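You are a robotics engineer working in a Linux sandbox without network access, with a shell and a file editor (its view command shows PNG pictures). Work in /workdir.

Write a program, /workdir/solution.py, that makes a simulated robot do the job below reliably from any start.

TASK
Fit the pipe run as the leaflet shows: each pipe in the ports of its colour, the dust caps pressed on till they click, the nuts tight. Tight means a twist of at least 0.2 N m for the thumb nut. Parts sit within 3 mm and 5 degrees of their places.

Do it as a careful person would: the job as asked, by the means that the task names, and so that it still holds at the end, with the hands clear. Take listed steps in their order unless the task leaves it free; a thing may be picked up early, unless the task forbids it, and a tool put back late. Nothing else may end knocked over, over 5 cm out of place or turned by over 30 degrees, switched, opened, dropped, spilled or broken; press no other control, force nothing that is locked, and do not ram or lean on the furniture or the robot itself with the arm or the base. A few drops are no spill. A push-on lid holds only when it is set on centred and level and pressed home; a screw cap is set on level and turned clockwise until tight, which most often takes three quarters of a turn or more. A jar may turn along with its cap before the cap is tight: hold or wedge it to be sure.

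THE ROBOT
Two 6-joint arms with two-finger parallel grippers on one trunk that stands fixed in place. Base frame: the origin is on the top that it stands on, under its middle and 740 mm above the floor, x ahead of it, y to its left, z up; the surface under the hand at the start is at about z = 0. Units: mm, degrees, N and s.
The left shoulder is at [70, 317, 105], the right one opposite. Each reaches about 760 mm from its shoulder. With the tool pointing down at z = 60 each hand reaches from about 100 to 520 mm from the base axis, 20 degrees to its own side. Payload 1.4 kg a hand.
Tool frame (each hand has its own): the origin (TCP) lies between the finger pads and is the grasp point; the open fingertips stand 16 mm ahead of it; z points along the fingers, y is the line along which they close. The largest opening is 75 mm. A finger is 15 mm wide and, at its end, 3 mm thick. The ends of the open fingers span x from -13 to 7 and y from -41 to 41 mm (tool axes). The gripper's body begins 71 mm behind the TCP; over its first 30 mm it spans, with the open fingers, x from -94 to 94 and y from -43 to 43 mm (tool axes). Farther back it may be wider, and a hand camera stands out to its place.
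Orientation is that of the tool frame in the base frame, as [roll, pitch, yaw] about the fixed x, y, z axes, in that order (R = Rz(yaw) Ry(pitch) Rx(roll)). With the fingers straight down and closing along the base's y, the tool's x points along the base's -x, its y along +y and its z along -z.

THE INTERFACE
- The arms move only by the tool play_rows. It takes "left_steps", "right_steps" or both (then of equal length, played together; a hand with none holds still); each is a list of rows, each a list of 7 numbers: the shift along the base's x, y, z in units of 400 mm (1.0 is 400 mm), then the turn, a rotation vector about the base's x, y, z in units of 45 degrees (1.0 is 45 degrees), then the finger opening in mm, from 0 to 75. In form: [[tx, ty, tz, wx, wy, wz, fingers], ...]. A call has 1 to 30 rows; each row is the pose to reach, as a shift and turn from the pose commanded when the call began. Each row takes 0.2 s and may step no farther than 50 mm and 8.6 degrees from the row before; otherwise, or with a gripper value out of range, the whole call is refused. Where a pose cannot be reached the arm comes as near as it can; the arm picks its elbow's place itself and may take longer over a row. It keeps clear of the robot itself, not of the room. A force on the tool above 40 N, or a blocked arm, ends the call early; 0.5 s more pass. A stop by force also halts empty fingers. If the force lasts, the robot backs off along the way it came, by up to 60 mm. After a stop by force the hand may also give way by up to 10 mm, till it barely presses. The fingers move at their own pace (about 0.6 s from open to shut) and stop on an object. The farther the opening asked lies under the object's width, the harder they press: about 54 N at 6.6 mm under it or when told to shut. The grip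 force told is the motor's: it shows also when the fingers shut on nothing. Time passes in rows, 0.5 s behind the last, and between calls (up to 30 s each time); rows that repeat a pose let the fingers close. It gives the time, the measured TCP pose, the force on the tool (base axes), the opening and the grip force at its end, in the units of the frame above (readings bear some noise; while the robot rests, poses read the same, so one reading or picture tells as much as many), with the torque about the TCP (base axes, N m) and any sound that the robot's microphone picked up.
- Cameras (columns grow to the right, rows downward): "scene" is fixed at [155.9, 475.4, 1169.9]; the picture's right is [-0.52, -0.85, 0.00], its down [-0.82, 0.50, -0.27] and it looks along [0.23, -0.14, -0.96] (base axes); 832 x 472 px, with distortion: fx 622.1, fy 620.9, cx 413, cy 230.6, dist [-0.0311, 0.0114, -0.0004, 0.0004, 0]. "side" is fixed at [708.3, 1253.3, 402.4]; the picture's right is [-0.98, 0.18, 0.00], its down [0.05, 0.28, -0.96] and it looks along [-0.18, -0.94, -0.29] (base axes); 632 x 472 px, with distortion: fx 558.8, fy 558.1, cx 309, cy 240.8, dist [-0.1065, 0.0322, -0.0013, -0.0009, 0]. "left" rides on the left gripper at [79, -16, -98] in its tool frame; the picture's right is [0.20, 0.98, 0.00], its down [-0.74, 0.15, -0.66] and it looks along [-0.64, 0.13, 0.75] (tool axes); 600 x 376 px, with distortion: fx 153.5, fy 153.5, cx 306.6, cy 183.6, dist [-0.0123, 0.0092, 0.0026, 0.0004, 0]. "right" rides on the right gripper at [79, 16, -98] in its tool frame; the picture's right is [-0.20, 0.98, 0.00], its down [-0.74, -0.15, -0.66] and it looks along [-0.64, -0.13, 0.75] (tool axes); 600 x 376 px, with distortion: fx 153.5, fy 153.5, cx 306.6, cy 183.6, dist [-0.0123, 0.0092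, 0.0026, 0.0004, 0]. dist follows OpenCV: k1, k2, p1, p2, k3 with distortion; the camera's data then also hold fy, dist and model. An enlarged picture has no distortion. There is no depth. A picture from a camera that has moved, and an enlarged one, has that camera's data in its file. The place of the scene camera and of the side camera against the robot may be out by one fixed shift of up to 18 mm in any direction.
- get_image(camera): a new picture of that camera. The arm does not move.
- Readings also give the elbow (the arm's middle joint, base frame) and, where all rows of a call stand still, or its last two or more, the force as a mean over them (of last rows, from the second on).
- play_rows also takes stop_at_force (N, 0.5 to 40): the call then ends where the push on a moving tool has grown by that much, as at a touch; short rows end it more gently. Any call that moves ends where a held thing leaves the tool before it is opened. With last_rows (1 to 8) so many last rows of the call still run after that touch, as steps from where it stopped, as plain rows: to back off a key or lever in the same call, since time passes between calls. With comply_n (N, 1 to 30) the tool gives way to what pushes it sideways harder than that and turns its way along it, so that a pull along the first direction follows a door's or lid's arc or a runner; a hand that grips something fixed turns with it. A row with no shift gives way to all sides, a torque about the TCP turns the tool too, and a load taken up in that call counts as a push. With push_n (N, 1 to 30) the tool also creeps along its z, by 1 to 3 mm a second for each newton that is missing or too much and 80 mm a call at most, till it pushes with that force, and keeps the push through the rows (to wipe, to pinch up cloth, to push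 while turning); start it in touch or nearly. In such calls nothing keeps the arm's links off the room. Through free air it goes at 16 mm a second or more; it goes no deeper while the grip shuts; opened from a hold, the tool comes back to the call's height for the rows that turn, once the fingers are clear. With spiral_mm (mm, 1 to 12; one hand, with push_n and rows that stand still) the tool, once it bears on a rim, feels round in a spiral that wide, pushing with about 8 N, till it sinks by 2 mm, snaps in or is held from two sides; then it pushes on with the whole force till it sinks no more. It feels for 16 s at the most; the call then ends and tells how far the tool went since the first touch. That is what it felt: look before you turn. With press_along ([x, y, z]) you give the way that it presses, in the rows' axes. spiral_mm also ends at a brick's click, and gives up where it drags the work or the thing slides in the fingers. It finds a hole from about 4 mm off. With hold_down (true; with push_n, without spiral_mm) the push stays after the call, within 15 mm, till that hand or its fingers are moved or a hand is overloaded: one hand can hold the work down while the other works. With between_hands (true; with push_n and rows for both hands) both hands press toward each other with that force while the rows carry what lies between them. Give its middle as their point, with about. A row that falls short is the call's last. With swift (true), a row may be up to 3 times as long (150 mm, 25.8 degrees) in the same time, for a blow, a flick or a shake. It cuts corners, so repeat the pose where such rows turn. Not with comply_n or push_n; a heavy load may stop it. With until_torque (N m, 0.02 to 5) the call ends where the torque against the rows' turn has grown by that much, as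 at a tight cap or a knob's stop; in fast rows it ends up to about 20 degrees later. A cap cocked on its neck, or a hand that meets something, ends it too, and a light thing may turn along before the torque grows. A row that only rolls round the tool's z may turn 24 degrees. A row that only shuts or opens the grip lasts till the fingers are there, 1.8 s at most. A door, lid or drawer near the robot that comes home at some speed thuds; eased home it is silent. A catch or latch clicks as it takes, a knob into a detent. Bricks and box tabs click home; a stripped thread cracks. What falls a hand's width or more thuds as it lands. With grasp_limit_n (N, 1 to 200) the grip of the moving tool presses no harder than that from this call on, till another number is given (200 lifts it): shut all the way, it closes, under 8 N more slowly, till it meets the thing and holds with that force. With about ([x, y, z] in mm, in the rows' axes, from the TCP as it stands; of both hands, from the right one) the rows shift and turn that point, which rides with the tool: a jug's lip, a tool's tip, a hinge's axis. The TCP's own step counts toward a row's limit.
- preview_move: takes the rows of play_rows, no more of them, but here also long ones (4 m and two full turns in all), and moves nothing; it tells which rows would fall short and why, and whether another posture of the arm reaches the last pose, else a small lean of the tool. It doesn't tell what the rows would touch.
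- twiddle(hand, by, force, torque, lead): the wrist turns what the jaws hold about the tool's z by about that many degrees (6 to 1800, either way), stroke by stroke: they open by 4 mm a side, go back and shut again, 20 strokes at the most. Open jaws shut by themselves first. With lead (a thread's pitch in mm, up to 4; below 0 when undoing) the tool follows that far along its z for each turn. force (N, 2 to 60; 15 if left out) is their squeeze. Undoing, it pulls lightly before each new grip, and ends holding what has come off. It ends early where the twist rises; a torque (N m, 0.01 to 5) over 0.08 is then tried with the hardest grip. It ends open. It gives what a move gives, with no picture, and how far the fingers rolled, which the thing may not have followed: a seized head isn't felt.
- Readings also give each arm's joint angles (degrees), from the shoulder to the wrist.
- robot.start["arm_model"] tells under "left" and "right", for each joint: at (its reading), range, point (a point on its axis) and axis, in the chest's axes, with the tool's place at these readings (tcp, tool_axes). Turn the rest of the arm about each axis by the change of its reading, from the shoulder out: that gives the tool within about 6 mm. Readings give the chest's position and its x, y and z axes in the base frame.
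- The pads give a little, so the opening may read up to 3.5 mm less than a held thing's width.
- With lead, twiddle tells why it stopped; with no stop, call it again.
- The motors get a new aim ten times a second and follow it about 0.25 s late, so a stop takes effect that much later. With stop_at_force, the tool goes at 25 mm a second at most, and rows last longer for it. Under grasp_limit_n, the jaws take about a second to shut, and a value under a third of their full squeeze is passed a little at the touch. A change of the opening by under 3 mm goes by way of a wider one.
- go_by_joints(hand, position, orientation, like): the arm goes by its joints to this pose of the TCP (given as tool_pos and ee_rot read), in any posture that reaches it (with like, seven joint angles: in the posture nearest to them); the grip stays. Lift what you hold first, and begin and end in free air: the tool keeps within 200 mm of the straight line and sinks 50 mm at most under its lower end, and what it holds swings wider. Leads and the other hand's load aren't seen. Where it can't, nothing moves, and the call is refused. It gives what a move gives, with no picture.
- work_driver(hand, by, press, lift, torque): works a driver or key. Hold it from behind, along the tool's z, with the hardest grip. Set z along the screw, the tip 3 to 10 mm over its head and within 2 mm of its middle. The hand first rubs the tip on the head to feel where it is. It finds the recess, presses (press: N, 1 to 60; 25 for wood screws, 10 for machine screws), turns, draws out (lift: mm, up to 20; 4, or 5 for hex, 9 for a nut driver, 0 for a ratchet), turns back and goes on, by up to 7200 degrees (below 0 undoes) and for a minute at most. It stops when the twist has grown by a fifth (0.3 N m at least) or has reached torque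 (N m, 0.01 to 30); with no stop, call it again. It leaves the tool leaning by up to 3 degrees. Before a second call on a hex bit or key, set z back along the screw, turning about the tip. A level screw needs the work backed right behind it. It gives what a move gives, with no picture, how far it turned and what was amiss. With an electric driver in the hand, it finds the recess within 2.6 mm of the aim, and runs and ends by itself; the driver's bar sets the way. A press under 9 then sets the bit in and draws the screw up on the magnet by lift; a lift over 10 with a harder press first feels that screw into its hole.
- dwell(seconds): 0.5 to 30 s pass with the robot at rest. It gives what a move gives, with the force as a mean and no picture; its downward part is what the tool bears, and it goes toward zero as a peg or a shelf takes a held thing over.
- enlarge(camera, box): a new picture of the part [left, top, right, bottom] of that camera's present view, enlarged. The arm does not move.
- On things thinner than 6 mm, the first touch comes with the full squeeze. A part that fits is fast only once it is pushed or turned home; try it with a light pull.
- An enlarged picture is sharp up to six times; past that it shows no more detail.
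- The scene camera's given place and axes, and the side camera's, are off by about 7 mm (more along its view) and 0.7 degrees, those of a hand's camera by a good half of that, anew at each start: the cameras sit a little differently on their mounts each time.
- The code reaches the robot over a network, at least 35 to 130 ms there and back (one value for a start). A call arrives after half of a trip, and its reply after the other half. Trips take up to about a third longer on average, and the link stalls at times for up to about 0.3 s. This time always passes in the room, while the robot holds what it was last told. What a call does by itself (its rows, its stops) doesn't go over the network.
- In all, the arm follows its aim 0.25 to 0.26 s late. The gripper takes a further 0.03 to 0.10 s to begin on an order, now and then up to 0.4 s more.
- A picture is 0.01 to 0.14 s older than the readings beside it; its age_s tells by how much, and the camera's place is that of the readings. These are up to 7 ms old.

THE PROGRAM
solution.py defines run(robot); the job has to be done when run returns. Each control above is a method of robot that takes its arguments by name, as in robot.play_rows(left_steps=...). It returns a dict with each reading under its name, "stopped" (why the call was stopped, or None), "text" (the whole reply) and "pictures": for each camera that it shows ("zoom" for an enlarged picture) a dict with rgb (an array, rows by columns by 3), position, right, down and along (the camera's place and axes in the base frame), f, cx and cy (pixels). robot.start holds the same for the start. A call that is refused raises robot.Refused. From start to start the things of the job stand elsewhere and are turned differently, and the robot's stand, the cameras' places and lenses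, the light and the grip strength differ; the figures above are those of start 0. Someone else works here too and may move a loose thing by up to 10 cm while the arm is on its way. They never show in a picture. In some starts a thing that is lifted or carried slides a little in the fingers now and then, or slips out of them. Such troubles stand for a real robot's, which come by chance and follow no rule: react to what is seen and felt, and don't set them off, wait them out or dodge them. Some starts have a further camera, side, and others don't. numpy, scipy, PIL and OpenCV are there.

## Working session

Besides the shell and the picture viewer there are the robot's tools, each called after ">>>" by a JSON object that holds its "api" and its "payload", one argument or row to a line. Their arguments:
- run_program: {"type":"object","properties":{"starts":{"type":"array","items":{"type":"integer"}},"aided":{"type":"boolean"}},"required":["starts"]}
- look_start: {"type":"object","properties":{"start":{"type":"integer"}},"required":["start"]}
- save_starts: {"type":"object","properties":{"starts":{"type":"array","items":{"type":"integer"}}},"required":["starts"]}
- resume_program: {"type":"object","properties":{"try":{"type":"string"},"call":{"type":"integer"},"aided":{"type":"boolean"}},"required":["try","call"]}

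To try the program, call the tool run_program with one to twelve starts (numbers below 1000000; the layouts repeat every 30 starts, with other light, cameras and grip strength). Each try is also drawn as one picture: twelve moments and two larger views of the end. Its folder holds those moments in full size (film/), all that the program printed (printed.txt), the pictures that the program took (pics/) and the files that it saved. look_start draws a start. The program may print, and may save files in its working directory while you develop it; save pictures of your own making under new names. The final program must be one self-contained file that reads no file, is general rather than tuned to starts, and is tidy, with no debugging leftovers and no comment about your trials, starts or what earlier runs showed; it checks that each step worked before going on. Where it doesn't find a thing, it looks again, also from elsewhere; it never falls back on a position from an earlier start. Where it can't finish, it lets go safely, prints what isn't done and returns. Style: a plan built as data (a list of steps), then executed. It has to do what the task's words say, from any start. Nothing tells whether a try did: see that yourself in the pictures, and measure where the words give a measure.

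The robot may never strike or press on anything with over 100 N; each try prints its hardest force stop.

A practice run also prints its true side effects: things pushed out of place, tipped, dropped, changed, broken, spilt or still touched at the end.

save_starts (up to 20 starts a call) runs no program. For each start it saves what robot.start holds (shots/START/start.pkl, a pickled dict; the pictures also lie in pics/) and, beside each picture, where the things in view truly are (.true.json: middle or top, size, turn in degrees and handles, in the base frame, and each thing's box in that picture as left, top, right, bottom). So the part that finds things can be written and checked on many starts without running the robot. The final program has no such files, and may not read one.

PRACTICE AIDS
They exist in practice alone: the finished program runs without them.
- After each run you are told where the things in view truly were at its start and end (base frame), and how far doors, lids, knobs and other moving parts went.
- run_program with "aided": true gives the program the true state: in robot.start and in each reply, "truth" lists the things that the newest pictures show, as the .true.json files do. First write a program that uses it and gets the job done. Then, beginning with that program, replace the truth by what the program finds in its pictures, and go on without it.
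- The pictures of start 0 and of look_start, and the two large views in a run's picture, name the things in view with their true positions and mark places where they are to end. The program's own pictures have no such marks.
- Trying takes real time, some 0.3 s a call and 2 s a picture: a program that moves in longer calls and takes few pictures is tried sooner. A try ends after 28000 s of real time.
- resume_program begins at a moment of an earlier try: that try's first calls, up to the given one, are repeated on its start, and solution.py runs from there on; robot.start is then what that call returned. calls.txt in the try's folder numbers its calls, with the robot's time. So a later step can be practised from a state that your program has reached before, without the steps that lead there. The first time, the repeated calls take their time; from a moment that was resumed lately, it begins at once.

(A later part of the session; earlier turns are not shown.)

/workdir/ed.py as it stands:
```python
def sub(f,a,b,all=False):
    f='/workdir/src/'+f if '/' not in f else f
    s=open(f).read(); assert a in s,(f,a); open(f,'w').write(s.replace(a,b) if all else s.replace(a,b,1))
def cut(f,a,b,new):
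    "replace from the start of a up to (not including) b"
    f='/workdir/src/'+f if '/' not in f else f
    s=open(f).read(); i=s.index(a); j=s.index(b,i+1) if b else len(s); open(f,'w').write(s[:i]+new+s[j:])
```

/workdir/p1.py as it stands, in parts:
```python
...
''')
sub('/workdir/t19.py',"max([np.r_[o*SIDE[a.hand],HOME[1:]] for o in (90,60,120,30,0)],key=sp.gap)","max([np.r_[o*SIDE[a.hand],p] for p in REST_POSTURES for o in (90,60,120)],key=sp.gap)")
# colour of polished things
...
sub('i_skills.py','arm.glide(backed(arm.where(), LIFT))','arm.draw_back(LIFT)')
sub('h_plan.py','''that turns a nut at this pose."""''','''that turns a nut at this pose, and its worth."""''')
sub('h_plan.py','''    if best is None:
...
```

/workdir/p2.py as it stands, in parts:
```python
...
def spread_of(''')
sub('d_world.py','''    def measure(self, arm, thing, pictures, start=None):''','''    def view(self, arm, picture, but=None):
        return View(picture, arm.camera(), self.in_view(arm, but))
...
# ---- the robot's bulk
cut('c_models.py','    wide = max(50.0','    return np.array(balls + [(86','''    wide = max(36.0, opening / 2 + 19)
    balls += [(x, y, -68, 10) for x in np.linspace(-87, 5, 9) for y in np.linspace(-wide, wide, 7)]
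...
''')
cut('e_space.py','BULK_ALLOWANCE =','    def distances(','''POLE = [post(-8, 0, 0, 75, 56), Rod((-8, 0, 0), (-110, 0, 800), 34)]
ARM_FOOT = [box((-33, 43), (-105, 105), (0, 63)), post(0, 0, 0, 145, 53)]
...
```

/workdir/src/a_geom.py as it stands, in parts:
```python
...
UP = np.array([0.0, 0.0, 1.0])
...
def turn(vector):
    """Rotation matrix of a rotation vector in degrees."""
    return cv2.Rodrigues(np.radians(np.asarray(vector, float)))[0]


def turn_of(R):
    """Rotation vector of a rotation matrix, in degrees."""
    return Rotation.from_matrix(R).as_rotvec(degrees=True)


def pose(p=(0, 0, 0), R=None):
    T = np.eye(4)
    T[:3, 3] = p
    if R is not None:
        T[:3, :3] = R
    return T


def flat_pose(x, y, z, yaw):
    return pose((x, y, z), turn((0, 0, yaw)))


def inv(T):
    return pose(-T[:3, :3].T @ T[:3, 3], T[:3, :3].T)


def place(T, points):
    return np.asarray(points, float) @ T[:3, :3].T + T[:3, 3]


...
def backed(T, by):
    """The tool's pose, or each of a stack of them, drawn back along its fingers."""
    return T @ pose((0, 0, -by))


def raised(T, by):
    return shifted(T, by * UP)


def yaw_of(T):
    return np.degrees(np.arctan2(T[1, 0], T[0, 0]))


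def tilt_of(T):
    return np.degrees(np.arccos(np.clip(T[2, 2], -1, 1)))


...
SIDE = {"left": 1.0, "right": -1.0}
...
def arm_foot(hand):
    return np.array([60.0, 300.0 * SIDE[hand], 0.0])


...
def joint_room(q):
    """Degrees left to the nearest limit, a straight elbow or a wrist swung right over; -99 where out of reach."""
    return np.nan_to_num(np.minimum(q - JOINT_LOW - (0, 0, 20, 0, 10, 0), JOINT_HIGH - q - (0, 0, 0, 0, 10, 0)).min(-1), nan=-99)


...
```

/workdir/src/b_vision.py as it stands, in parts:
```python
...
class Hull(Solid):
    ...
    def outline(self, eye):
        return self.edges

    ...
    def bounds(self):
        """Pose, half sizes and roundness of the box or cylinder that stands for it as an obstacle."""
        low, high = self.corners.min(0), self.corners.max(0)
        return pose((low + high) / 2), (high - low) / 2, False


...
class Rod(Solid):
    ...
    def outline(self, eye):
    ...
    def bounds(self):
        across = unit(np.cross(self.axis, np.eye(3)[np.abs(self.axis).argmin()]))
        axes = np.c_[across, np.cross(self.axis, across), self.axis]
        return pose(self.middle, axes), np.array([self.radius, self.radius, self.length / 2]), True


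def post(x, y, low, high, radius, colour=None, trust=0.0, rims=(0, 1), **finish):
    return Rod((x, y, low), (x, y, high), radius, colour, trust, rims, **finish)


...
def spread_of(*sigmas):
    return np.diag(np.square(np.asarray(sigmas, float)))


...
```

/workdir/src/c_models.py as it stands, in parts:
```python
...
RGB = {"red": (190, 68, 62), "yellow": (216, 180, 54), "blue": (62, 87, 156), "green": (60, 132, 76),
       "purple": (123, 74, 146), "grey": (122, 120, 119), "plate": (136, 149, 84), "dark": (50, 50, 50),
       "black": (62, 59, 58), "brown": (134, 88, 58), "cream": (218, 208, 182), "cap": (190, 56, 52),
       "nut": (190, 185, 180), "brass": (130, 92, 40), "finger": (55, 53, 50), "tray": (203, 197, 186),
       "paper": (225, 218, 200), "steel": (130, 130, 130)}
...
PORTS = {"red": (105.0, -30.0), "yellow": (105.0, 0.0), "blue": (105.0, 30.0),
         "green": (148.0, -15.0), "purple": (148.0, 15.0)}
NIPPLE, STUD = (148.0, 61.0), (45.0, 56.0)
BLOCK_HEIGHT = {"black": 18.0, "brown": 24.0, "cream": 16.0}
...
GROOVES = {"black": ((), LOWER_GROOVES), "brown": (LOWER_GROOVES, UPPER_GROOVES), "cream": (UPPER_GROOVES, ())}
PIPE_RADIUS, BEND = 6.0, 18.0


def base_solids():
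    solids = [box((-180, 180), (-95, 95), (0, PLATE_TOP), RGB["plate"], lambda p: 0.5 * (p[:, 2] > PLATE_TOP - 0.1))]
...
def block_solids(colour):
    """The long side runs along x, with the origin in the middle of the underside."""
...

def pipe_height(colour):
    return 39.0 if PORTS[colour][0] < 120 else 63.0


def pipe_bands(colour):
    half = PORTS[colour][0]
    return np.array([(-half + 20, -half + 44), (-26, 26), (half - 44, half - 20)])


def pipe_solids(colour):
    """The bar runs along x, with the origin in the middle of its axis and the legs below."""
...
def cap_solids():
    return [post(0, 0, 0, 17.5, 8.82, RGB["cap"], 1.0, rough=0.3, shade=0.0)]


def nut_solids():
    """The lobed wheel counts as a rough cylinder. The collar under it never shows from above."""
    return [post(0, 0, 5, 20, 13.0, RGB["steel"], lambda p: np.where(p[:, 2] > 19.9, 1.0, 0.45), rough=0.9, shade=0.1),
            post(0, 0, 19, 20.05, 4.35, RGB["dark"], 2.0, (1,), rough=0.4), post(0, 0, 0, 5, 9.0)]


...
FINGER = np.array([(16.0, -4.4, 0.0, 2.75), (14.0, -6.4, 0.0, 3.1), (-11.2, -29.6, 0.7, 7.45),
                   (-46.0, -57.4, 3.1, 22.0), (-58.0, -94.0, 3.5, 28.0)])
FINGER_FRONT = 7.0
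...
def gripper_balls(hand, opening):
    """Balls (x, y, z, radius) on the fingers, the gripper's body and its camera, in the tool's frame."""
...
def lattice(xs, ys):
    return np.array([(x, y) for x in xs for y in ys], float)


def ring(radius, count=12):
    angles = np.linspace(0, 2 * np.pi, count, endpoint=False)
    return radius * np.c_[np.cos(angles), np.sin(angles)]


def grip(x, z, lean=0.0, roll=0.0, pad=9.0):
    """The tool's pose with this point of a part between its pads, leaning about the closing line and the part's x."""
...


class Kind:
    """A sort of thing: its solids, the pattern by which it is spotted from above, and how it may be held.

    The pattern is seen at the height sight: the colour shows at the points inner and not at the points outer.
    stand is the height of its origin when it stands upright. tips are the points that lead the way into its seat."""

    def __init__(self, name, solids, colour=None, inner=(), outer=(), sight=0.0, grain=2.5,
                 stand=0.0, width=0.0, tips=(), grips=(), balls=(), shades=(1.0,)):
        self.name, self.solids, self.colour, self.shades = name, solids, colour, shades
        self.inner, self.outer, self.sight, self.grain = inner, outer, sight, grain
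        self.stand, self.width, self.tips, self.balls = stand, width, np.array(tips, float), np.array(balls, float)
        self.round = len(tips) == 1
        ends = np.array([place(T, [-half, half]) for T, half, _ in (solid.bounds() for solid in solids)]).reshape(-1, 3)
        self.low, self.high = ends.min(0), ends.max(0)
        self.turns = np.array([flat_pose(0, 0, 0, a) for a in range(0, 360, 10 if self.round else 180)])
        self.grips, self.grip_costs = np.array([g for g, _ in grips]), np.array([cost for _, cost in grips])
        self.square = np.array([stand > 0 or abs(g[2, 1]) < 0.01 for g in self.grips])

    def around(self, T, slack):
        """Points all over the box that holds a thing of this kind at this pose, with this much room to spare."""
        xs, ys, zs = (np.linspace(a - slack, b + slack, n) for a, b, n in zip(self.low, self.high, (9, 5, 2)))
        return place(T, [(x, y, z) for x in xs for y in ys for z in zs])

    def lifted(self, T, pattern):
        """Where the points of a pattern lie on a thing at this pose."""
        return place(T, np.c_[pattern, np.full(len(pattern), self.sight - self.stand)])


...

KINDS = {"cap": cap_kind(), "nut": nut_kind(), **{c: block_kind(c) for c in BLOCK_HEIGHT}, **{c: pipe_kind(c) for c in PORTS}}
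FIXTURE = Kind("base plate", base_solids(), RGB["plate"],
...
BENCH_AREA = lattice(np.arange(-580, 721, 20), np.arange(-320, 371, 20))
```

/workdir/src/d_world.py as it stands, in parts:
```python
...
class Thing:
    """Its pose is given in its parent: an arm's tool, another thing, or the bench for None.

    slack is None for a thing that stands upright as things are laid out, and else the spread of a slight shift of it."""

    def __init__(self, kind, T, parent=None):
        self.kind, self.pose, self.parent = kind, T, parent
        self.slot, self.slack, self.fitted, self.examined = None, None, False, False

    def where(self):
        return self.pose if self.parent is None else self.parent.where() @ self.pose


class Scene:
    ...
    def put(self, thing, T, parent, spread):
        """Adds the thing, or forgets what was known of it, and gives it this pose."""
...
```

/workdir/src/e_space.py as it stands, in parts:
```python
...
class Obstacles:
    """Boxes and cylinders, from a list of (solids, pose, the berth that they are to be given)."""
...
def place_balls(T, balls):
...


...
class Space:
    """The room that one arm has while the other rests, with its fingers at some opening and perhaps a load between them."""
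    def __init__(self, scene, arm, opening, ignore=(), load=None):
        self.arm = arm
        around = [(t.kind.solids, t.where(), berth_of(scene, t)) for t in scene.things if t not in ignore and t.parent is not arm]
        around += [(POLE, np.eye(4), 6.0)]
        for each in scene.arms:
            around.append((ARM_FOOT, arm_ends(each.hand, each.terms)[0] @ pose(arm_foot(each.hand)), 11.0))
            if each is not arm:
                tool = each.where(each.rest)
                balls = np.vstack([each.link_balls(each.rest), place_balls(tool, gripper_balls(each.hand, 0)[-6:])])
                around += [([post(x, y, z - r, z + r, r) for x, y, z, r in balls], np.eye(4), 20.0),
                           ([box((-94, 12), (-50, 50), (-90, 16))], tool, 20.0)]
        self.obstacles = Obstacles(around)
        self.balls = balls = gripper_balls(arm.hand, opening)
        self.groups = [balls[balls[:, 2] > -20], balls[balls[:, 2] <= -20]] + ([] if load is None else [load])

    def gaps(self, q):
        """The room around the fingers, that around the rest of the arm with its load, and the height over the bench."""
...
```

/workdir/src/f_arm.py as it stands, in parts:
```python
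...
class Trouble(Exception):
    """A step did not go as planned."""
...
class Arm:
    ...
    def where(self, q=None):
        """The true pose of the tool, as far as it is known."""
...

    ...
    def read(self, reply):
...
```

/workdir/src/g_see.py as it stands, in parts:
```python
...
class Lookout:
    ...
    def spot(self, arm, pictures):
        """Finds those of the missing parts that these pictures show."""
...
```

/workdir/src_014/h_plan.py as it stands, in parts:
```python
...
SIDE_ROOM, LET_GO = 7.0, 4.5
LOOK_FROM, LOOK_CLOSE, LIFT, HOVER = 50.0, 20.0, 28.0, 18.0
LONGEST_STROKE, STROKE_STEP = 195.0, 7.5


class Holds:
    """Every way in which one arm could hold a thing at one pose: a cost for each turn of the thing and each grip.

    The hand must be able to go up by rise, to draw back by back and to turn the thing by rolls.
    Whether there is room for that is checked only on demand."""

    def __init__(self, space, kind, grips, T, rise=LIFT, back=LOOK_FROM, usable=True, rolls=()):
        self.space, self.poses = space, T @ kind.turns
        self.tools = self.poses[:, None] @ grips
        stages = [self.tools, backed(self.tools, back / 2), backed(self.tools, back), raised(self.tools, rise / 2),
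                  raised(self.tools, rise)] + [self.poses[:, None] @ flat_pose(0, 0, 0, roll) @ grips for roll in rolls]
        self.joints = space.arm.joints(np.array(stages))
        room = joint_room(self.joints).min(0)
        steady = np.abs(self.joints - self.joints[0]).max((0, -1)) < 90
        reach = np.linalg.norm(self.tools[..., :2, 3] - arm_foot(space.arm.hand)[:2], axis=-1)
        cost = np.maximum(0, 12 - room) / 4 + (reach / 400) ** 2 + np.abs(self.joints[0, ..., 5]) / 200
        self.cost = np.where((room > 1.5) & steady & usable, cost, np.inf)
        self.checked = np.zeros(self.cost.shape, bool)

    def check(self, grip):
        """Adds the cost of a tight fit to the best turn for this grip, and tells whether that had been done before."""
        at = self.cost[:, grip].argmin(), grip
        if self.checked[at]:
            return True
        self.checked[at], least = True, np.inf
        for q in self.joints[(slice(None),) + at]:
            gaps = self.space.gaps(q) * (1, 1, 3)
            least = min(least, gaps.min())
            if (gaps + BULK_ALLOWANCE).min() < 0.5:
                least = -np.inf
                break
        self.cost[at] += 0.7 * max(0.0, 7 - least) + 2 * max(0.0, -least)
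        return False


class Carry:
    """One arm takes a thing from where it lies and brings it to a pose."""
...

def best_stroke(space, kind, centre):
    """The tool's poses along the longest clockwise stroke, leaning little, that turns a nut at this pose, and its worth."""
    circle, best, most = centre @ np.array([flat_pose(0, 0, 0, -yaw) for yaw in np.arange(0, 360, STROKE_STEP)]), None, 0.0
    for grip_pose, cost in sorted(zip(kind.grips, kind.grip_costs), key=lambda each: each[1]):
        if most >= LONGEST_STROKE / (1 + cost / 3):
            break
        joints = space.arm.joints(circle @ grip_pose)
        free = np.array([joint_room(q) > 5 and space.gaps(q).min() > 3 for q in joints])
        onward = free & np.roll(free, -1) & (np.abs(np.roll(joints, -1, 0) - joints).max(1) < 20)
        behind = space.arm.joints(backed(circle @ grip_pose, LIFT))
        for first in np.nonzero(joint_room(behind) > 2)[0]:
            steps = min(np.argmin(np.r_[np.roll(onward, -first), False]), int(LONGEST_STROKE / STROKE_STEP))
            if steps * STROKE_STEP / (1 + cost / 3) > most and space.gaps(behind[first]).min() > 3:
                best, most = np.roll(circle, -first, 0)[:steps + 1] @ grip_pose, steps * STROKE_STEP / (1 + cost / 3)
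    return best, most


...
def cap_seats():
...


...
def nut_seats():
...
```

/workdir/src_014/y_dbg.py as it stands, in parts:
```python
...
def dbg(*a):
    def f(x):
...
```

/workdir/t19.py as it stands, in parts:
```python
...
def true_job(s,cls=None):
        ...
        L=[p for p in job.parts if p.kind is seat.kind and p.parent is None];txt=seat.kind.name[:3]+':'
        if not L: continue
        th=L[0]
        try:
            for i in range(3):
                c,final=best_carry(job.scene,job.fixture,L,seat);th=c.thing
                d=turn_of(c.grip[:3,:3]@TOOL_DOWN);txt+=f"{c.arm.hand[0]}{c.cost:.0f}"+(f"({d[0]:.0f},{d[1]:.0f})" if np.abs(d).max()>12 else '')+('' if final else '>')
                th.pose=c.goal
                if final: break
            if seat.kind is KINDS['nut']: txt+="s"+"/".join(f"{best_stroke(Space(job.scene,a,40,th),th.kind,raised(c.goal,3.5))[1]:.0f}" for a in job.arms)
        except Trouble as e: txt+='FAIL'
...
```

View /workdir/v/a.png

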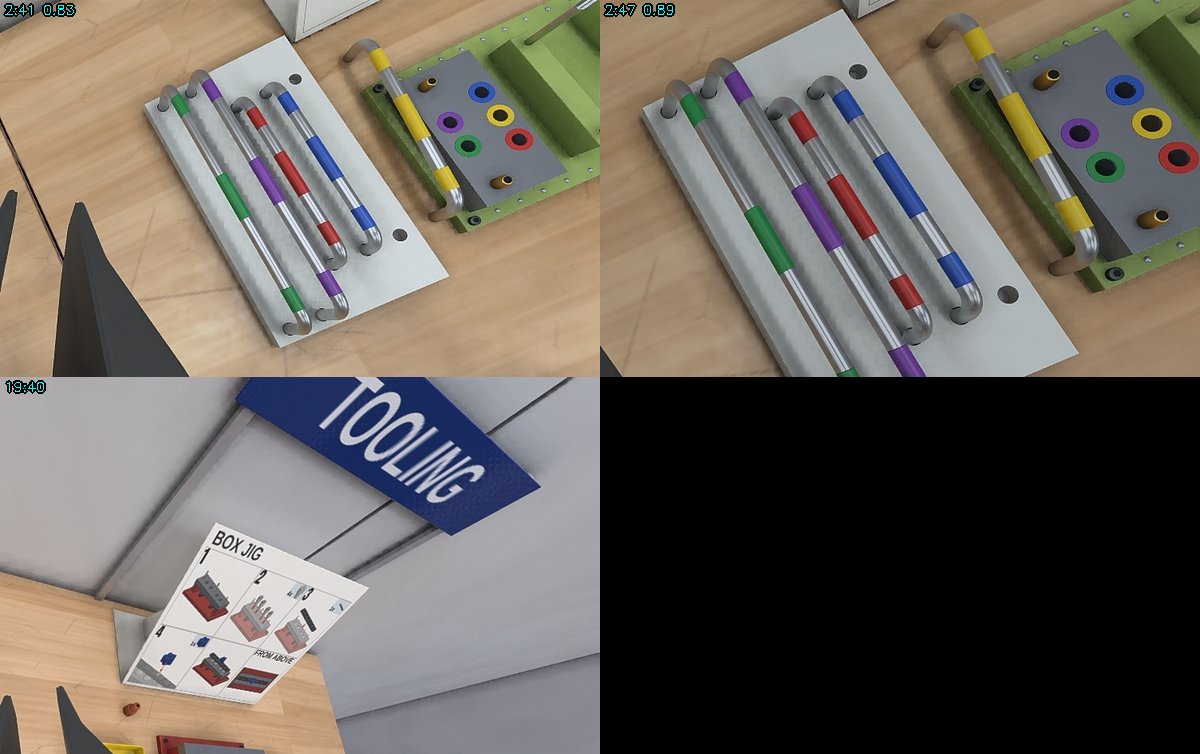

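```bash
cd /workdir
cat > p3.py <<'E'
from ed import *
# ---- models
cut('c_models.py','class Kind:','KINDS = {','''def deep_grips(level, beyond, places, leans, roll=0.0):
    """Grips whose fingertips reach this far beyond the line along the part at this level, with a cost for each."""
    grips = []
    for lean in leans:
        corners = place(grip(0, 0, lean), [(FINGER_FRONT, 0, 16), (FINGER[0, 1], 0, 16)])
        grips += [(pose(level * UP, turn((roll, 0, 0))) @ grip(x, -corners[:, 2].min() - beyond, lean), abs(lean) / 8 + abs(x) / 20)
                  for x in places]
    return grips


class Grips:
    """Ways to hold a part where it is this wide, with the fingers coming this far apart from it.

    Each is the tool's pose in the part's frame and a cost, to which extra is added."""

    def __init__(self, width, room, grips, extra=0.0):
        self.width, self.opening = width, width + 2 * room
        self.poses, self.costs = np.array([T for T, _ in grips]), np.array([cost + extra for _, cost in grips])


class Kind:
    """A sort of thing: its solids and the pattern by which it is spotted from above.

    The pattern is seen at the height sight: the colour shows at the points inner and not at the points outer.
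    stand is the height of its origin when it stands upright."""

    def __init__(self, name, solids, colour=None, inner=(), outer=(), sight=0.0, grain=2.5, stand=0.0, shades=(1.0,)):
        self.name, self.solids, self.colour, self.shades = name, solids, colour, shades
        self.inner, self.outer, self.sight, self.grain, self.stand = inner, outer, sight, grain, stand
        self.round, self.turns = False, np.array([np.eye(4), flat_pose(0, 0, 0, 180)])
        ends = np.array([place(T, [-half, half]) for T, half, _ in (solid.bounds() for solid in solids)]).reshape(-1, 3)
        self.low, self.high = ends.min(0), ends.max(0)

    def around(self, T, slack):
        """Points all over the box that holds a thing of this kind at this pose, with this much room to spare."""
        xs, ys, zs = (np.linspace(a - slack, b + slack, n) for a, b, n in zip(self.low, self.high, (9, 5, 2)))
        return place(T, [(x, y, z) for x in xs for y in ys for z in zs])

    def lifted(self, T, pattern):
        """Where the points of a pattern lie on a thing at this pose."""
        return place(T, np.c_[pattern, np.full(len(pattern), self.sight - self.stand)])


class PartKind(Kind):
    """A sort of part, with how it is handled.

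    tips are the points that lead the way into its seat, and balls stand for its bulk. Its colour covers about area
    around the height middle, and marks are what tells which way up it is. The first family of grips is the usual one,
    and the others are for a part that has fallen or is hemmed in. Let go at one of the tilts, it ends upright; at one of
    the sprawls, on its side."""

    def __init__(self, *looks, tips, balls, middle, area, marks, families, tilts, sprawls, **more):
        super().__init__(*looks, **more)
        self.tips, self.balls, self.middle = np.array(tips, float), np.array(balls, float), middle * UP
        self.area, self.marks, self.families = area, marks, families
        self.grips, self.width, self.round = families[0], families[0].width, len(tips) == 1
        self.square = (np.abs(self.grips.poses[:, 2, 1]) < 0.01) | (self.stand > 0)
        self.rim = np.vstack([solid.outline(np.array([0.0, 500.0, 500.0]))[0] for solid in self.solids])[::3]
        self.hinge = np.eye(3)[int(self.round)]
        if self.round:
            self.turns = np.array([flat_pose(0, 0, 0, yaw) for yaw in range(0, 360, 10)])
        costs = {sign * tilt: 4 + tilt / 8 if tilt else 0.0 for tilt in tilts for sign in (-1, 1)}
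        costs.update({sign * tilt: SPRAWL_COST + abs(tilt - 90) / 8 for tilt in sprawls for sign in (-1, 1)})
        leaning = [raised(self.grounded(pose(R=turn(tilt * self.hinge))), 1.5 * (tilt != 0) - self.stand) for tilt in costs]
        self.drops, self.drop_costs = (self.turns[:, None] @ leaning).reshape(-1, 4, 4), np.tile(list(costs.values()), len(self.turns))

    def grounded(self, T):
        """The pose, raised or lowered until the part touches the bench."""
        return raised(T, -place(T, self.rim)[:, 2].min())

    def level_frame(self, T):
        """The level frame at a part's origin in which it tilts about its hinge only."""
        x, y, _ = T[:3, :3] @ self.hinge
        return flat_pose(*T[:3, 3], np.degrees(np.arctan2(y, x)) - 90 * self.round)


def round_kind(name, solids, *looks, width, tips_up, middle, pad, **more):
    usual = Grips(width, SIDE_ROOM, deep_grips(tips_up, 0, [0], range(-44, 41, 4)))
    anyhow = Grips(width, LET_GO, [(grip(0, middle, lean, pad=pad), 0.0) for lean in range(-180, 180, 6)], RESCUE_COST)
    return PartKind(name, solids, *looks, tips=[(0, 0, 0)], middle=middle, families=[usual, anyhow], sprawls=(90, 75, 105), **more)


def cap_kind():
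    return round_kind("dust cap", cap_solids(), RGB["cap"], np.vstack([ring(2, 4), ring(5, 6)]), ring(24), 10.0,
                      width=18.0, tips_up=4.5, middle=8.75, pad=12.5, balls=[(0, 0, 9, 12)], area=250.0, tilts=(0, 12, 24),
                      marks=[post(0, 0, -0.05, 1, 6.3, 0.45 * np.array(RGB["cap"]), 2.0, (0,), rough=0.4, shade=0.0)])


def nut_kind():
    marks = [post(0, 0, 0, 5, 9.05, None, 1.5, (0,)), post(0, 0, -0.05, 1, 4.35, RGB["dark"], 1.0, (0,), rough=0.4)]
    return round_kind("thumb nut", nut_solids(), RGB["nut"], ring(9), ring(29), 17.0, shades=(1.0, 0.7, 0.45), marks=marks,
                      width=26.0, tips_up=5.0, middle=12.5, pad=11.0, balls=[(0, 0, 12, 15)], area=450.0, tilts=(0, 8, 15))


def block_kind(colour):
    height, along = BLOCK_HEIGHT[colour], np.linspace(-60, 60, 13)
    outer = np.vstack([lattice(along, (-27, 27)), lattice((-84, 84), (-6, -3, 0, 3, 6))])
    usual = deep_grips(10.0 if height > 20 else 4.5, 0, (0, -16, 16, -32, 32), range(-44, 41, 4))
    for roll in (-24, -16, -8, -1, 1, 8, 16, 24):
        askew = deep_grips(max(height - 14, 4 + abs(roll) / 4), 0, (0, -28, 28, -56, 56), range(-32, 41, 8), roll)
        usual += [(T, cost + abs(roll) / 3) for T, cost in askew]
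    families = [Grips(22.0, SIDE_ROOM, usual)]
    for width, depth, rolls in ((22.0, height, (0, 180)), (height, 22.0, (-90, 90))):
        grips = [each for roll in rolls for each in deep_grips(height / 2, 9.5 - depth / 2, (-45, 45), range(-32, 33, 8), roll)]
        families.append(Grips(width, LET_GO, grips, RESCUE_COST))
    marks = [post(x, 0, -0.05, 1, 4.6, 0.45 * np.array(RGB[colour]), 1.5, (0,)) for x in (-STUD[1], STUD[1])]
    for level, grooves in zip((0.0, height), GROOVES[colour]):
        marks += [Groove(x, level, np.sign(level - 1)) for x in grooves]
    return PartKind(colour + " block", block_solids(colour), RGB[colour], lattice(along, (-5, 5)), outer, 0.6 * height,
                    tips=[(-STUD[1], 0, 0), (STUD[1], 0, 0)], middle=height / 2, area=2200.0, marks=marks, families=families,
                    balls=[(x, y, z, 3) for x in np.linspace(-65, 65, 12) for y in (-8, 8) for z in (3, height - 3)],
                    tilts=(0, 28, 34), sprawls=(90, 62, 118))


def pipe_kind(colour):
    half, height, solids = PORTS[colour][0], pipe_height(colour), pipe_solids(colour)
    bands = np.concatenate([np.linspace(a + 4, b - 4, 6) for a, b in pipe_bands(colour)])
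    outer = np.vstack([lattice(bands, (-16, 16)), lattice((-42, -36, 36, 42), (-1, 0, 1))])
    balls = [(x, 0, 0, 7) for x in np.linspace(-half + 8, half - 8, 25)]
    balls += [(x, 0, z, 7) for x in (-half, half) for z in np.linspace(7 - height, -10, 6)]
    places = (-21, -8, -66, 8, -82) if half < 120 else (-78, -92, -21, -108, -124)
    usual = [(grip(x, 0, lean, roll, 7.0), k + abs(lean) / 10 + abs(roll) / 12) for k, x in enumerate(places)
             for lean in range(-32, 41, 8) for roll in range(-80, 81, 8)]
    anyhow = [each for roll in range(-180, 180, 5) for each in deep_grips(0, 3.8, (0, -0.35 * half, -0.7 * half), range(-24, 25, 12), roll)]
    families = [Grips(2 * PIPE_RADIUS, SIDE_ROOM, usual), Grips(2 * PIPE_RADIUS, LET_GO, anyhow, RESCUE_COST)]
    return PartKind(colour + " pipe", solids, RGB[colour], lattice(bands, (0,)), outer, height + 3, stand=height,
                    tips=[(-half, 0, -height), (half, 0, -height)], balls=balls, middle=0.0, area=1200.0, marks=solids[7:],
                    families=families, tilts=(0, 2.5), sprawls=(90, 60, 75, 105, 120, 135))


''')
sub('c_models.py','PIPE_RADIUS, BEND = 6.0, 18.0\n','''PIPE_RADIUS, BEND = 6.0, 18.0
SIDE_ROOM, LET_GO = 7.0, 4.5
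RESCUE_COST, SPRAWL_COST = 7.0, 60.0
''')
sub('c_models.py','def pipe_height(colour):','''class Groove(Hull):
    """The outline of a half-round groove across a block's face at this level, which looks up (1) or down (-1)."""

    def __init__(self, x, level, facing):
        arc = [(x + 6.2 * np.cos(a), level - facing * (6.2 * np.sin(a) - 0.05)) for a in np.linspace(0, np.pi, 6)]
        super().__init__([(u, y, z) for u, z in arc for y in (-11.05, 11.05)], None,
                         lambda p: 1.5 * ((np.abs(p[:, 2] - level) > 0.1) | (np.abs(p[:, 1]) < 11)))


def pipe_height(colour):''')
# ---- world
sub('d_world.py','''    slack is None for a thing that stands upright as things are laid out, and else the spread of a slight shift of it."""''',
 '''    A part that has been examined from all round may lie any way up."""''')
sub('d_world.py','self.slot, self.slack, self.fitted, self.examined = None, None, False, False','self.slot, self.fitted, self.examined = None, False, False')
E
python3 p3.py && python3 - <<'E'
import glob,time
t=time.time()
for f in sorted(glob.glob('/workdir/src/[a-d]_*.py')): exec(compile(open(f).read(),f,'exec'))
np.set_printoptions(precision=2,suppress=True,linewidth=200)
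print(time.time()-t)
for n,k in KINDS.items(): print(n,[len(f.poses) for f in k.families],len(k.drops),len(k.rim),k.drops[:12,2,3],k.square.sum())
E
```

```text
1.3089919090270996
cap [22, 60] 396 46 [ 0.    3.32  3.33  5.06  5.09 10.32 10.32  9.96 10.02 14.49 14.49  0.  ] 22
nut [22, 60] 396 109 [ 0.    2.73  2.73  3.79  3.79 14.5  14.5  12.67 12.67 19.14 19.14  0.  ] 22
black [510, 36, 36] 22 173 [ 0.    6.66  6.66  7.65  7.65 12.5  12.5  11.21 11.21 19.66 19.66  0.  ] 110
brown [510, 36, 36] 22 178 [ 0.    6.66  6.66  7.65  7.65 12.5  12.5  11.21 11.21 22.48 22.48  0.  ] 110
cream [510, 36, 36] 22 170 [ 0.    6.66  6.66  7.65  7.65 12.5  12.5  11.21 11.21 18.72 18.72  0.  ] 110
red [1050, 1080] 30 264 [  0.     1.72   1.72 -31.56 -31.56 -12.86 -12.86 -21.67 -21.67 -31.6  -31.61 -31.62] 1050
yellow [1050, 1080] 30 264 [  0.     1.72   1.72 -31.56 -31.56 -12.86 -12.86 -21.67 -21.67 -31.6  -31.61 -31.62] 1050
blue [1050, 1080] 30 264 [  0.     1.72   1.72 -31.56 -31.56 -12.86 -12.86 -21.67 -21.67 -31.6  -31.61 -31.62] 1050
green [1050, 1080] 30 354 [  0.     1.7    1.7  -55.54 -55.54 -24.84 -24.84 -39.44 -39.44 -55.6  -55.61 -55.62] 1050
purple [1050, 1080] 30 354 [  0.     1.7    1.7  -55.54 -55.54 -24.84 -24.84 -39.44 -39.44 -55.6  -55.61 -55.62] 1050
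```

```bash
cd /workdir && cat > p4.py <<'E'
from ed import *
cut('h_plan.py','SIDE_ROOM, LET_GO','def best_stroke','''LOOK_FROM, LOOK_CLOSE, LIFT, HOVER = 50.0, 20.0, 28.0, 18.0
LONGEST_STROKE, STROKE_STEP = 195.0, 7.5


class Holds:
    """Every way in which one arm could hold a thing at some poses: a cost, with extra added, for each pose and each grip.

    The hand must be able to go up by rise, to draw back by back and to turn the thing by rolls.
    Whether there is room for that is checked only on demand."""

    def __init__(self, space, grips, poses, extra=0.0, rise=LIFT, back=LOOK_FROM, rolls=()):
        self.space, self.grips, self.poses, self.moves = space, grips, poses, (rise, back, rolls)
        self.cost = extra + np.zeros((len(poses), len(grips.poses)))
        self.checked = np.zeros(self.cost.shape, bool)
        at = np.nonzero(np.isfinite(self.cost))
        tools, corners = poses[at[0]] @ grips.poses[at[1]], space.corners
        clear = (tools[:, 2, :3] @ corners[:, :3].T + tools[:, 2, 3:] - corners[:, 3]).min(1) > -1
        self.cost[at[0][~clear], at[1][~clear]] = np.inf
        at, tools = (at[0][clear], at[1][clear]), tools[clear]
        joints = self.stages(*at)
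        room, steady = joint_room(joints).min(0), np.abs(joints - joints[0]).max((0, -1)) < 90
        reach = np.linalg.norm(tools[:, :2, 3] - arm_foot(space.arm.hand)[:2], axis=-1)
        cost = np.maximum(0, 12 - room) / 4 + (reach / 400) ** 2 + np.maximum(0, 180 - reach) / 15 + np.abs(joints[0, :, 5]) / 200
        for q in space.arm.bad_postures:
            cost += 5 * (np.abs(joints - q).max(-1) < 10).any(0)
        self.cost[at] += np.where((room > 1.5) & steady, cost, np.inf)

    def stages(self, pose_index, grip_index):
        """The readings that the arm goes through with these holds."""
        (rise, back, rolls), T, held = self.moves, self.poses[pose_index], self.grips.poses[grip_index]
        tool = T @ held
        stages = [tool, backed(tool, back / 2), backed(tool, back), raised(tool, rise / 2), raised(tool, rise)]
        return self.space.arm.joints(np.array(stages + [T @ flat_pose(0, 0, 0, roll) @ held for roll in rolls]))

    def check(self, grip_index):
        """Adds the cost of a tight fit to the best pose for this grip, and tells whether that had been done before."""
        at = self.cost[:, grip_index].argmin(), grip_index
        if self.checked[at]:
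            return True
        self.checked[at], least = True, np.inf
        for q in self.stages(*at):
            fingers, bulk, floor = self.space.gaps(q)
            least = min(least, fingers, bulk, 3 * floor)
            if min(fingers, bulk) < 0.5:
                self.cost[at] = np.inf
                break
        self.cost[at] += 0.7 * max(0.0, 7 - least)
        return False


class Carry:
    """The cheapest way, if under limit, for one arm to take a thing with one of some holds and to leave it with another."""

    def __init__(self, thing, start, end, limit=np.inf):
        self.thing, self.arm, self.grips, self.cost = thing, start.space.arm, start.grips, np.inf
        total = self.grips.costs + start.cost.min(0) + end.cost.min(0)
        while total.min() < limit:
            best = total.argmin()
            if start.check(best) and end.check(best):
                self.cost, self.grip = total[best], self.grips.poses[best]
                self.turn = thing.kind.turns[start.cost[:, best].argmin()]
                self.goal = end.poses[end.cost[:, best].argmin()]
                return
            total[best] = self.grips.costs[best] + start.cost[:, best].min() + end.cost[:, best].min()


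def free_spots(space, fixture, kind, count):
    """Some upright poses on the bench with room all round, each with a cost for a part that may fall or roll there."""
    chance, found = np.random.default_rng(count), []
    points = place(fixture.where(), np.c_[BENCH_AREA, np.zeros(len(BENCH_AREA))])
    reach = np.min([np.linalg.norm(points - arm_foot(hand), axis=1) for hand in SIDE], 0)
    points = points[(reach > 170) & (reach < 470) & (BENCH_AREA[:, 1] > -270)]
    for x, y, _ in points[chance.integers(len(points), size=8 * count)]:
        T = flat_pose(x, y, kind.stand, chance.uniform(0, 180))
        gap = space.obstacles.gap(place_balls(T, kind.balls), 80.0) if len(found) < count else 0.0
        if gap > 18:
            found.append((T, (80 - gap) / 8))
    return sorted(found, key=lambda spot: spot[1])


def spot_for_held(scene, fixture, thing, width):
    """The best pose on the bench at which the arm can let the thing go, held as it is."""
    kind, grips = thing.kind, Grips(width, LET_GO, [(inv(thing.pose), 0.0)])
    space, best, least = Space(scene, thing.parent, grips.opening, (thing,)), None, np.inf
    for T, cramped in free_spots(space, fixture, kind, 120):
        way = np.linalg.norm(T[:3, 3] - thing.where()[:3, 3]) / 200
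        holds = Holds(space, grips, T @ kind.drops, kind.drop_costs[:, None] + way + cramped / 2)
        while holds.cost.min() < least:
            if holds.check(0):
                best, least = holds.poses[holds.cost.argmin()], holds.cost.min()
    if best is None:
        raise Trouble(f"no room to set the {kind.name} down")
    return best


class Planner:
    """Finds the best way to bring one thing to its seat, or with no seat out of the way, as if some others were gone."""

    def __init__(self, scene, fixture, thing, seat=None, without=()):
        self.scene, self.fixture, self.thing, self.kind, self.seat = scene, fixture, thing, thing.kind, seat
        self.spaces = lru_cache(lambda opening: [Space(scene, arm, opening, (thing, *without)) for arm in scene.arms])
        self.neighbours = [t for t in scene.things if t.parent is None and t not in (fixture, thing, *without)]
        self.starts = {grips: self.holds_at(thing.where(), grips) for grips in self.kind.families}
        self.ends = seat and [Holds(space, self.kind.grips, fixture.where() @ seat.pose @ self.kind.turns,
                                    np.where(self.kind.square, 0, np.inf), seat.rise + HOVER, LIFT, seat.rolls)
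                              for space in self.spaces(self.kind.width + 2 * LET_GO)]
        self.direct = seat and self.cheapest(self.starts[self.kind.grips], self.ends)

    def holds_at(self, T, grips):
        return [Holds(space, grips, T @ self.kind.turns) for space in self.spaces(grips.opening)]

    def cheapest(self, starts, ends, limit=np.inf):
        return min((Carry(self.thing, start, end, limit) for start, end in zip(starts, ends)), key=lambda carry: carry.cost)

    def to_spot(self, T, cramped, limit):
        """The cheapest carry to this free spot, if under limit."""
        kind, best = self.kind, None
        extra = kind.drop_costs + cramped * ((kind.drop_costs > 0) | (self.seat is None))
        for grips, starts in self.starts.items():
            for start in starts:
                wanted = extra[:, None] + grips.costs + start.cost.min(0) < limit
                if wanted.any():
                    end = Holds(start.space, grips, T @ kind.drops, np.where(wanted, extra[:, None], np.inf))
                    carry = Carry(self.thing, start, end, limit)
                    if carry.cost < limit:
                        best, limit = carry, carry.cost
        return best

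    def relay(self):
        """The first carry of a way over a free spot, or None where that is no better than going straight."""
        first, limit = None, self.direct.cost - 7 if self.seat else np.inf
        least = min(self.cheapest(starts, starts).cost for starts in self.starts.values()) / 2
        for count in (60, 240):
            if limit < max(4.0, least) or not np.isfinite(least) or count > 60 and limit < SPRAWL_COST:
                break
            for T, cramped in free_spots(self.spaces(self.kind.grips.opening)[0], self.fixture, self.kind, count):
                between = self.holds_at(T, self.kind.grips)
                onward = self.cheapest(between, self.ends or between, limit - least).cost
                there = self.to_spot(T, cramped, limit - onward) if onward < limit else None
                if there:
                    first, limit = there, there.cost + onward
        return first

    def near(self, thing):
        """How near another thing lies to the way that this one goes up from where it is and down onto its seat."""
        way = [raised(self.thing.where(), by) for by in (20, 35, 50)]
        way += [raised(self.fixture.where() @ self.seat.pose, by) for by in np.linspace(0, self.seat.rise + HOVER, 8)]
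        balls = np.vstack([place_balls(T, self.kind.balls) for T in way])
        return Obstacles([(thing.kind.solids, thing.where(), 0.0)]).gap(balls, 150.0)

    def hardship(self):
        """The cost of the easiest hold where the thing lies and of that at its seat; endless if the thing itself has no room."""
        if any(self.near(thing) < 1.5 for thing in self.neighbours):
            return np.inf
        return (min(self.cheapest(starts, starts).cost for starts in self.starts.values()) + self.cheapest(self.ends, self.ends).cost) / 2

    def clearing(self):
        """A carry that takes a neighbour out of the way, or None where that would not make things much easier."""
        def without(*others):
            return Planner(self.scene, self.fixture, self.thing, self.seat, others).hardship()
        hardship = self.hardship()
        near = sorted((thing for thing in self.neighbours if self.near(thing) < 130), key=self.near)
        if hardship > 9 and near and without(*near) < hardship - 6:
            for thing in sorted(near, key=without):
                carry = Planner(self.scene, self.fixture, thing).relay()
                if carry:
                    return carry
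        return None


def best_carry(scene, fixture, things, seat):
    """The carry to do now for the sake of one of these things, and whether it ends at the seat."""
    for planner in sorted((Planner(scene, fixture, thing, seat) for thing in things), key=lambda p: p.direct.cost):
        first = planner.clearing() or planner.relay()
        dbg("plan", planner.kind.name, "direct", planner.direct.arm.hand, planner.direct.cost, "first", first and (first.thing.kind.name, first.arm.hand, first.cost))  #dbg
        if first or np.isfinite(planner.direct.cost):
            return first or planner.direct, first is None
    raise Trouble(f"no way found to bring the {things[0].kind.name} to its place")


''')
sub('h_plan.py','zip(kind.grips, kind.grip_costs)','zip(kind.grips.poses, kind.grips.costs)')
sub('e_space.py','''        self.balls = balls = gripper_balls(arm.hand, opening)
''','''        balls = gripper_balls(arm.hand, opening)
        self.corners = balls[(balls[:, 2] > 15) | (balls[:, 2] < -55)]
''')
sub('t19.py' if 0 else '/workdir/t19.py','Space(job.scene,a,40,th)','Space(job.scene,a,40,(th,))')
sub('/workdir/t19.py','''c,final=best_carry(job.scene,job.fixture,L,seat);th=c.thing''','''c,final=best_carry(job.scene,job.fixture,L,seat);th=c.thing;txt+=f'[{th.kind.name[:3]}]'*(th.kind is not seat.kind)+'R'*(c.grips is not th.kind.grips)+f'~{tilt_of(c.goal):.0f}~'*int(tilt_of(c.goal)>1)''')
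sub('/workdir/t19.py','for i in range(3):','for i in range(6):')
sub('/workdir/t19.py','''                th.pose=c.goal
''','''                th.pose=c.goal if tilt_of(c.goal)<1 else th.kind.grounded(th.kind.level_frame(c.goal)@pose(R=turn(th.kind.hinge*90*np.round(turn_of((inv(th.kind.level_frame(c.goal))@c.goal)[:3,:3])@th.kind.hinge/90))))
''')
E
python3 p4.py && (python3 t19.py 0 3 4 6 9 > /tmp/a.txt & python3 t19.py 13 15 16 11 10; wait; cat /tmp/a.txt)
```

```text
13 30s dus:l4 bla:l4 bla:l5(0,-12) yel:l3 blu:l3 red:l10(0,-24) bro:l4(0,-12) bro:l9(0,-44) pur:l2 gre:l2 cre:l6 cre:r10(0,28) thu:l5(0,-12)s195/16 thu:r8(0,-32)s195/42 thu:r9(0,-40)s195/34 thu:r8(0,-24)s195/55
15 37s dus:[yel]l4>l4 bla:l9 bla:r1>l3 yel:l2 blu:l5(16,0) red:l4 bro:l3 bro:l6(0,-20) pur:l4 gre:l4 cre:l5 cre:r2>l4 thu:l4s195/0 thu:l4s195/8 thu:l3s195/0 thu:l7(0,-24)s195/32
16 33s dus:r11(0,-40) bla:l4 bla:r6(0,-20) yel:l8 blu:l3 red:l4 bro:r8(0,28) bro:r6(0,-24) pur:l2 gre:l2 cre:r9(0,-40) cre:r7(0,-24) thu:l6(0,-12)s195/42 thu:r6(0,-20)s95/65 thu:l15(0,40)s195/60 thu:r10s195/118
11 37s dus:l7 bla:l3 bla:l6(0,-12) yel:l6 blu:l5 red:l17(8,-32) bro:l3 bro:l4 pur:l7 gre:l9(24,0) cre:l5 cre:l6(0,-16) thu:l4s195/0 thu:l5(0,-12)s195/0 thu:l9(0,-36)s195/0 thu:l10s195/0
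10 33s dus:r5 bla:r4 bla:r12(0,-44) yel:l8(0,-32) blu:r5 red:r8(0,-24) bro:r3 bro:r4 pur:l5(0,-24) gre:l5(0,-24) cre:r4 cre:r5 thu:r4s34/195 thu:r5s0/195 thu:r6(0,-20)s48/195 thu:r10s24/195
0 41s dus:FAIL bla:l8(0,-28) bla:l8>l4(0,-16) yel:l13(23,-32) blu:l9(48,-8)>l4 red:l10(0,-32) bro:l7(0,-32) bro:l6(0,-16) pur:l10(64,-7)>l3 gre:l12(72,-14)>l3 cre:l9(0,-28) cre:l15(0,28) thu:l7(0,-24)s51/0 thu:l5(0,-16)s74/0 thu:l6(0,-16)s74/0 thu:l6(0,-20)s195/0
3 35s dus:r4 bla:r3 bla:r3 yel:r5 blu:r5 red:l9(0,-24) bro:r4 bro:r9 pur:l5(0,-24) gre:l5(0,-24) cre:r4 cre:r7(0,-28) thu:r4s34/195 thu:r5(0,-12)s0/195 thu:r6(0,-20)s48/195 thu:r8s21/195
4 52s dus:[yel]l6>r8(0,-24) bla:r5(0,-20) bla:r4 yel:l3 blu:l3 red:l3 bro:r5(0,-20) bro:r4(0,-12) pur:l2 gre:l2 cre:r6(0,-20) cre:r5 thu:l5(0,-12)s95/68 thu:r5(0,-12)s58/124 thu:r12(0,28)>r4(0,-12)s195/129 thu:FAIL
6 31s dus:r2>l3 bla:l4 bla:r8(0,-28) yel:l4 blu:l7 red:l4 bro:l10(0,-44) bro:r7(0,-32) pur:l2 gre:l2 cre:l9(0,-32) cre:r8(0,-32) thu:l4s195/32 thu:r7(0,-24)s154/52 thu:r10(0,-32)s195/45 thu:l9(0,-44)s195/76
9 33s dus:r2>l3 bla:l9(0,-32) bla:r8(0,-28) yel:l2 blu:l13(-8,-24) red:l3 bro:r11(0,40) bro:r8(0,-32) pur:l2 gre:l2 cre:l4 cre:r7(0,-32) thu:l6s195/32 thu:l7(0,-16)s154/51 thu:l6s195/45 thu:r6(0,-16)s195/76
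```

```bash
cd /workdir && python3 - <<'E'
from ed import *
sub('/workdir/t19.py',"        if not L: continue\n","""        if not L and seat.kind is KINDS['cap']:
            t=Thing(seat.kind,cap0);job.parts.append(t);job.scene.put(t,cap0,None,spread_of(1,1,1,.1,.1,.1));L=[t]
        if not L: continue
        if seat.kind is KINDS['cap']: cap0=L[0].pose
""")
E
cat > t42.py <<'E'
from t19 import *
def why(h):
    n=np.isfinite(h.cost).sum()
    if not n: return 'none'
    G=np.array([np.min([h.space.gaps(q) for q in h.stages(*at)],0) for at in np.argwhere(np.isfinite(h.cost))[::1+n//150]])
    return f"{n} best {G[G[:,:2].min(1).argmax()]}"
if __name__=='__main__':
  s=int(sys.argv[1]);job=true_job(s);print('base',job.fixture.where()[:3,3],yaw_of(job.fixture.where()),[a.rest for a in job.arms])
  seats={'cap':cap_seats(),'nut':nut_seats()}[sys.argv[2]]
  for th in [p for p in job.parts if p.kind is seats[0].kind]:
    P=Planner(job.scene,job.fixture,th,seats[0]);print('part',th.where()[:3,3],[[why(h) for h in hs] for hs in P.starts.values()])
  for seat in seats:
    P=Planner(job.scene,job.fixture,th,seat);print('seat',(job.fixture.where()@seat.pose)[:3,3],[why(h) for h in P.ends])
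E
python3 t42.py 0 cap; python3 t42.py 4 nut
```

```text
base [485.13 334.33   0.  ] -135.0 [array([ 90.,  -8., 105.,  80.,   0.,   0.]), array([-60., -35., 110.,  80.,   0.,   0.])]
part [122. 374.   0.] [['466 best [-7.85 -4.15  4.  ]', 'none'], ['301 best [-7.87 -4.89  2.83]', 'none']]
seat [632.91 395.85  34.  ] ['30 best [ 4.   11.38 38.  ]', 'none']
seat [423.61 186.55  34.  ] ['391 best [ 4.   17.91 38.  ]', '12 best [ 4.   19.38 38.  ]']
seat [546.64 482.12  34.  ] ['112 best [ 4.   11.76 38.  ]', 'none']
seat [337.34 272.81  34.  ] ['457 best [ 4.    9.92 38.  ]', '2 best [ 4.   23.88 38.  ]']
base [306.5 -21.    0. ] -90.0 [array([ 90.,  -8., 105.,  80.,   0.,   0.]), array([-90.,  -8., 105.,  80.,   0.,   0.])]
part [169.  21.   0.] [['452 best [25.   23.27  4.5 ]', '427 best [23.38 23.92  4.5 ]'], ['321 best [24.08 24.53  0.88]', '304 best [21.54 25.    6.19]']]
part [  17. -194.    0.] [['53 best [-28.29 -27.88   4.5 ]', '332 best [ 2.82 19.26  4.5 ]'], ['142 best [-17.37 -17.94   4.58]', '293 best [ 1.49 19.94  5.37]']]
part [ 310. -437.    0.] [['none', '460 best [25.  25.   4.5]'], ['none', '328 best [25.   25.    4.17]']]
part [  81. -426.    0.] [['none', '384 best [-3.33 15.68  4.5 ]'], ['none', '340 best [-2.02 -2.16  5.89]']]
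seat [362.5  24.   98. ] ['104 best [ 13.81  25.   102.5 ]', '71 best [ 13.65  25.   102.5 ]']
seat [362.5 -66.   98. ] ['53 best [ 13.49  25.   102.5 ]', '123 best [ 13.81  25.   102.5 ]']
seat [250.5  24.   98. ] ['182 best [ 13.81  25.   102.5 ]', '142 best [ 13.81  25.   102.5 ]']
seat [250.5 -66.   98. ] ['101 best [ 13.81  25.   102.5 ]', '201 best [ 13.81  25.   102.5 ]']
```

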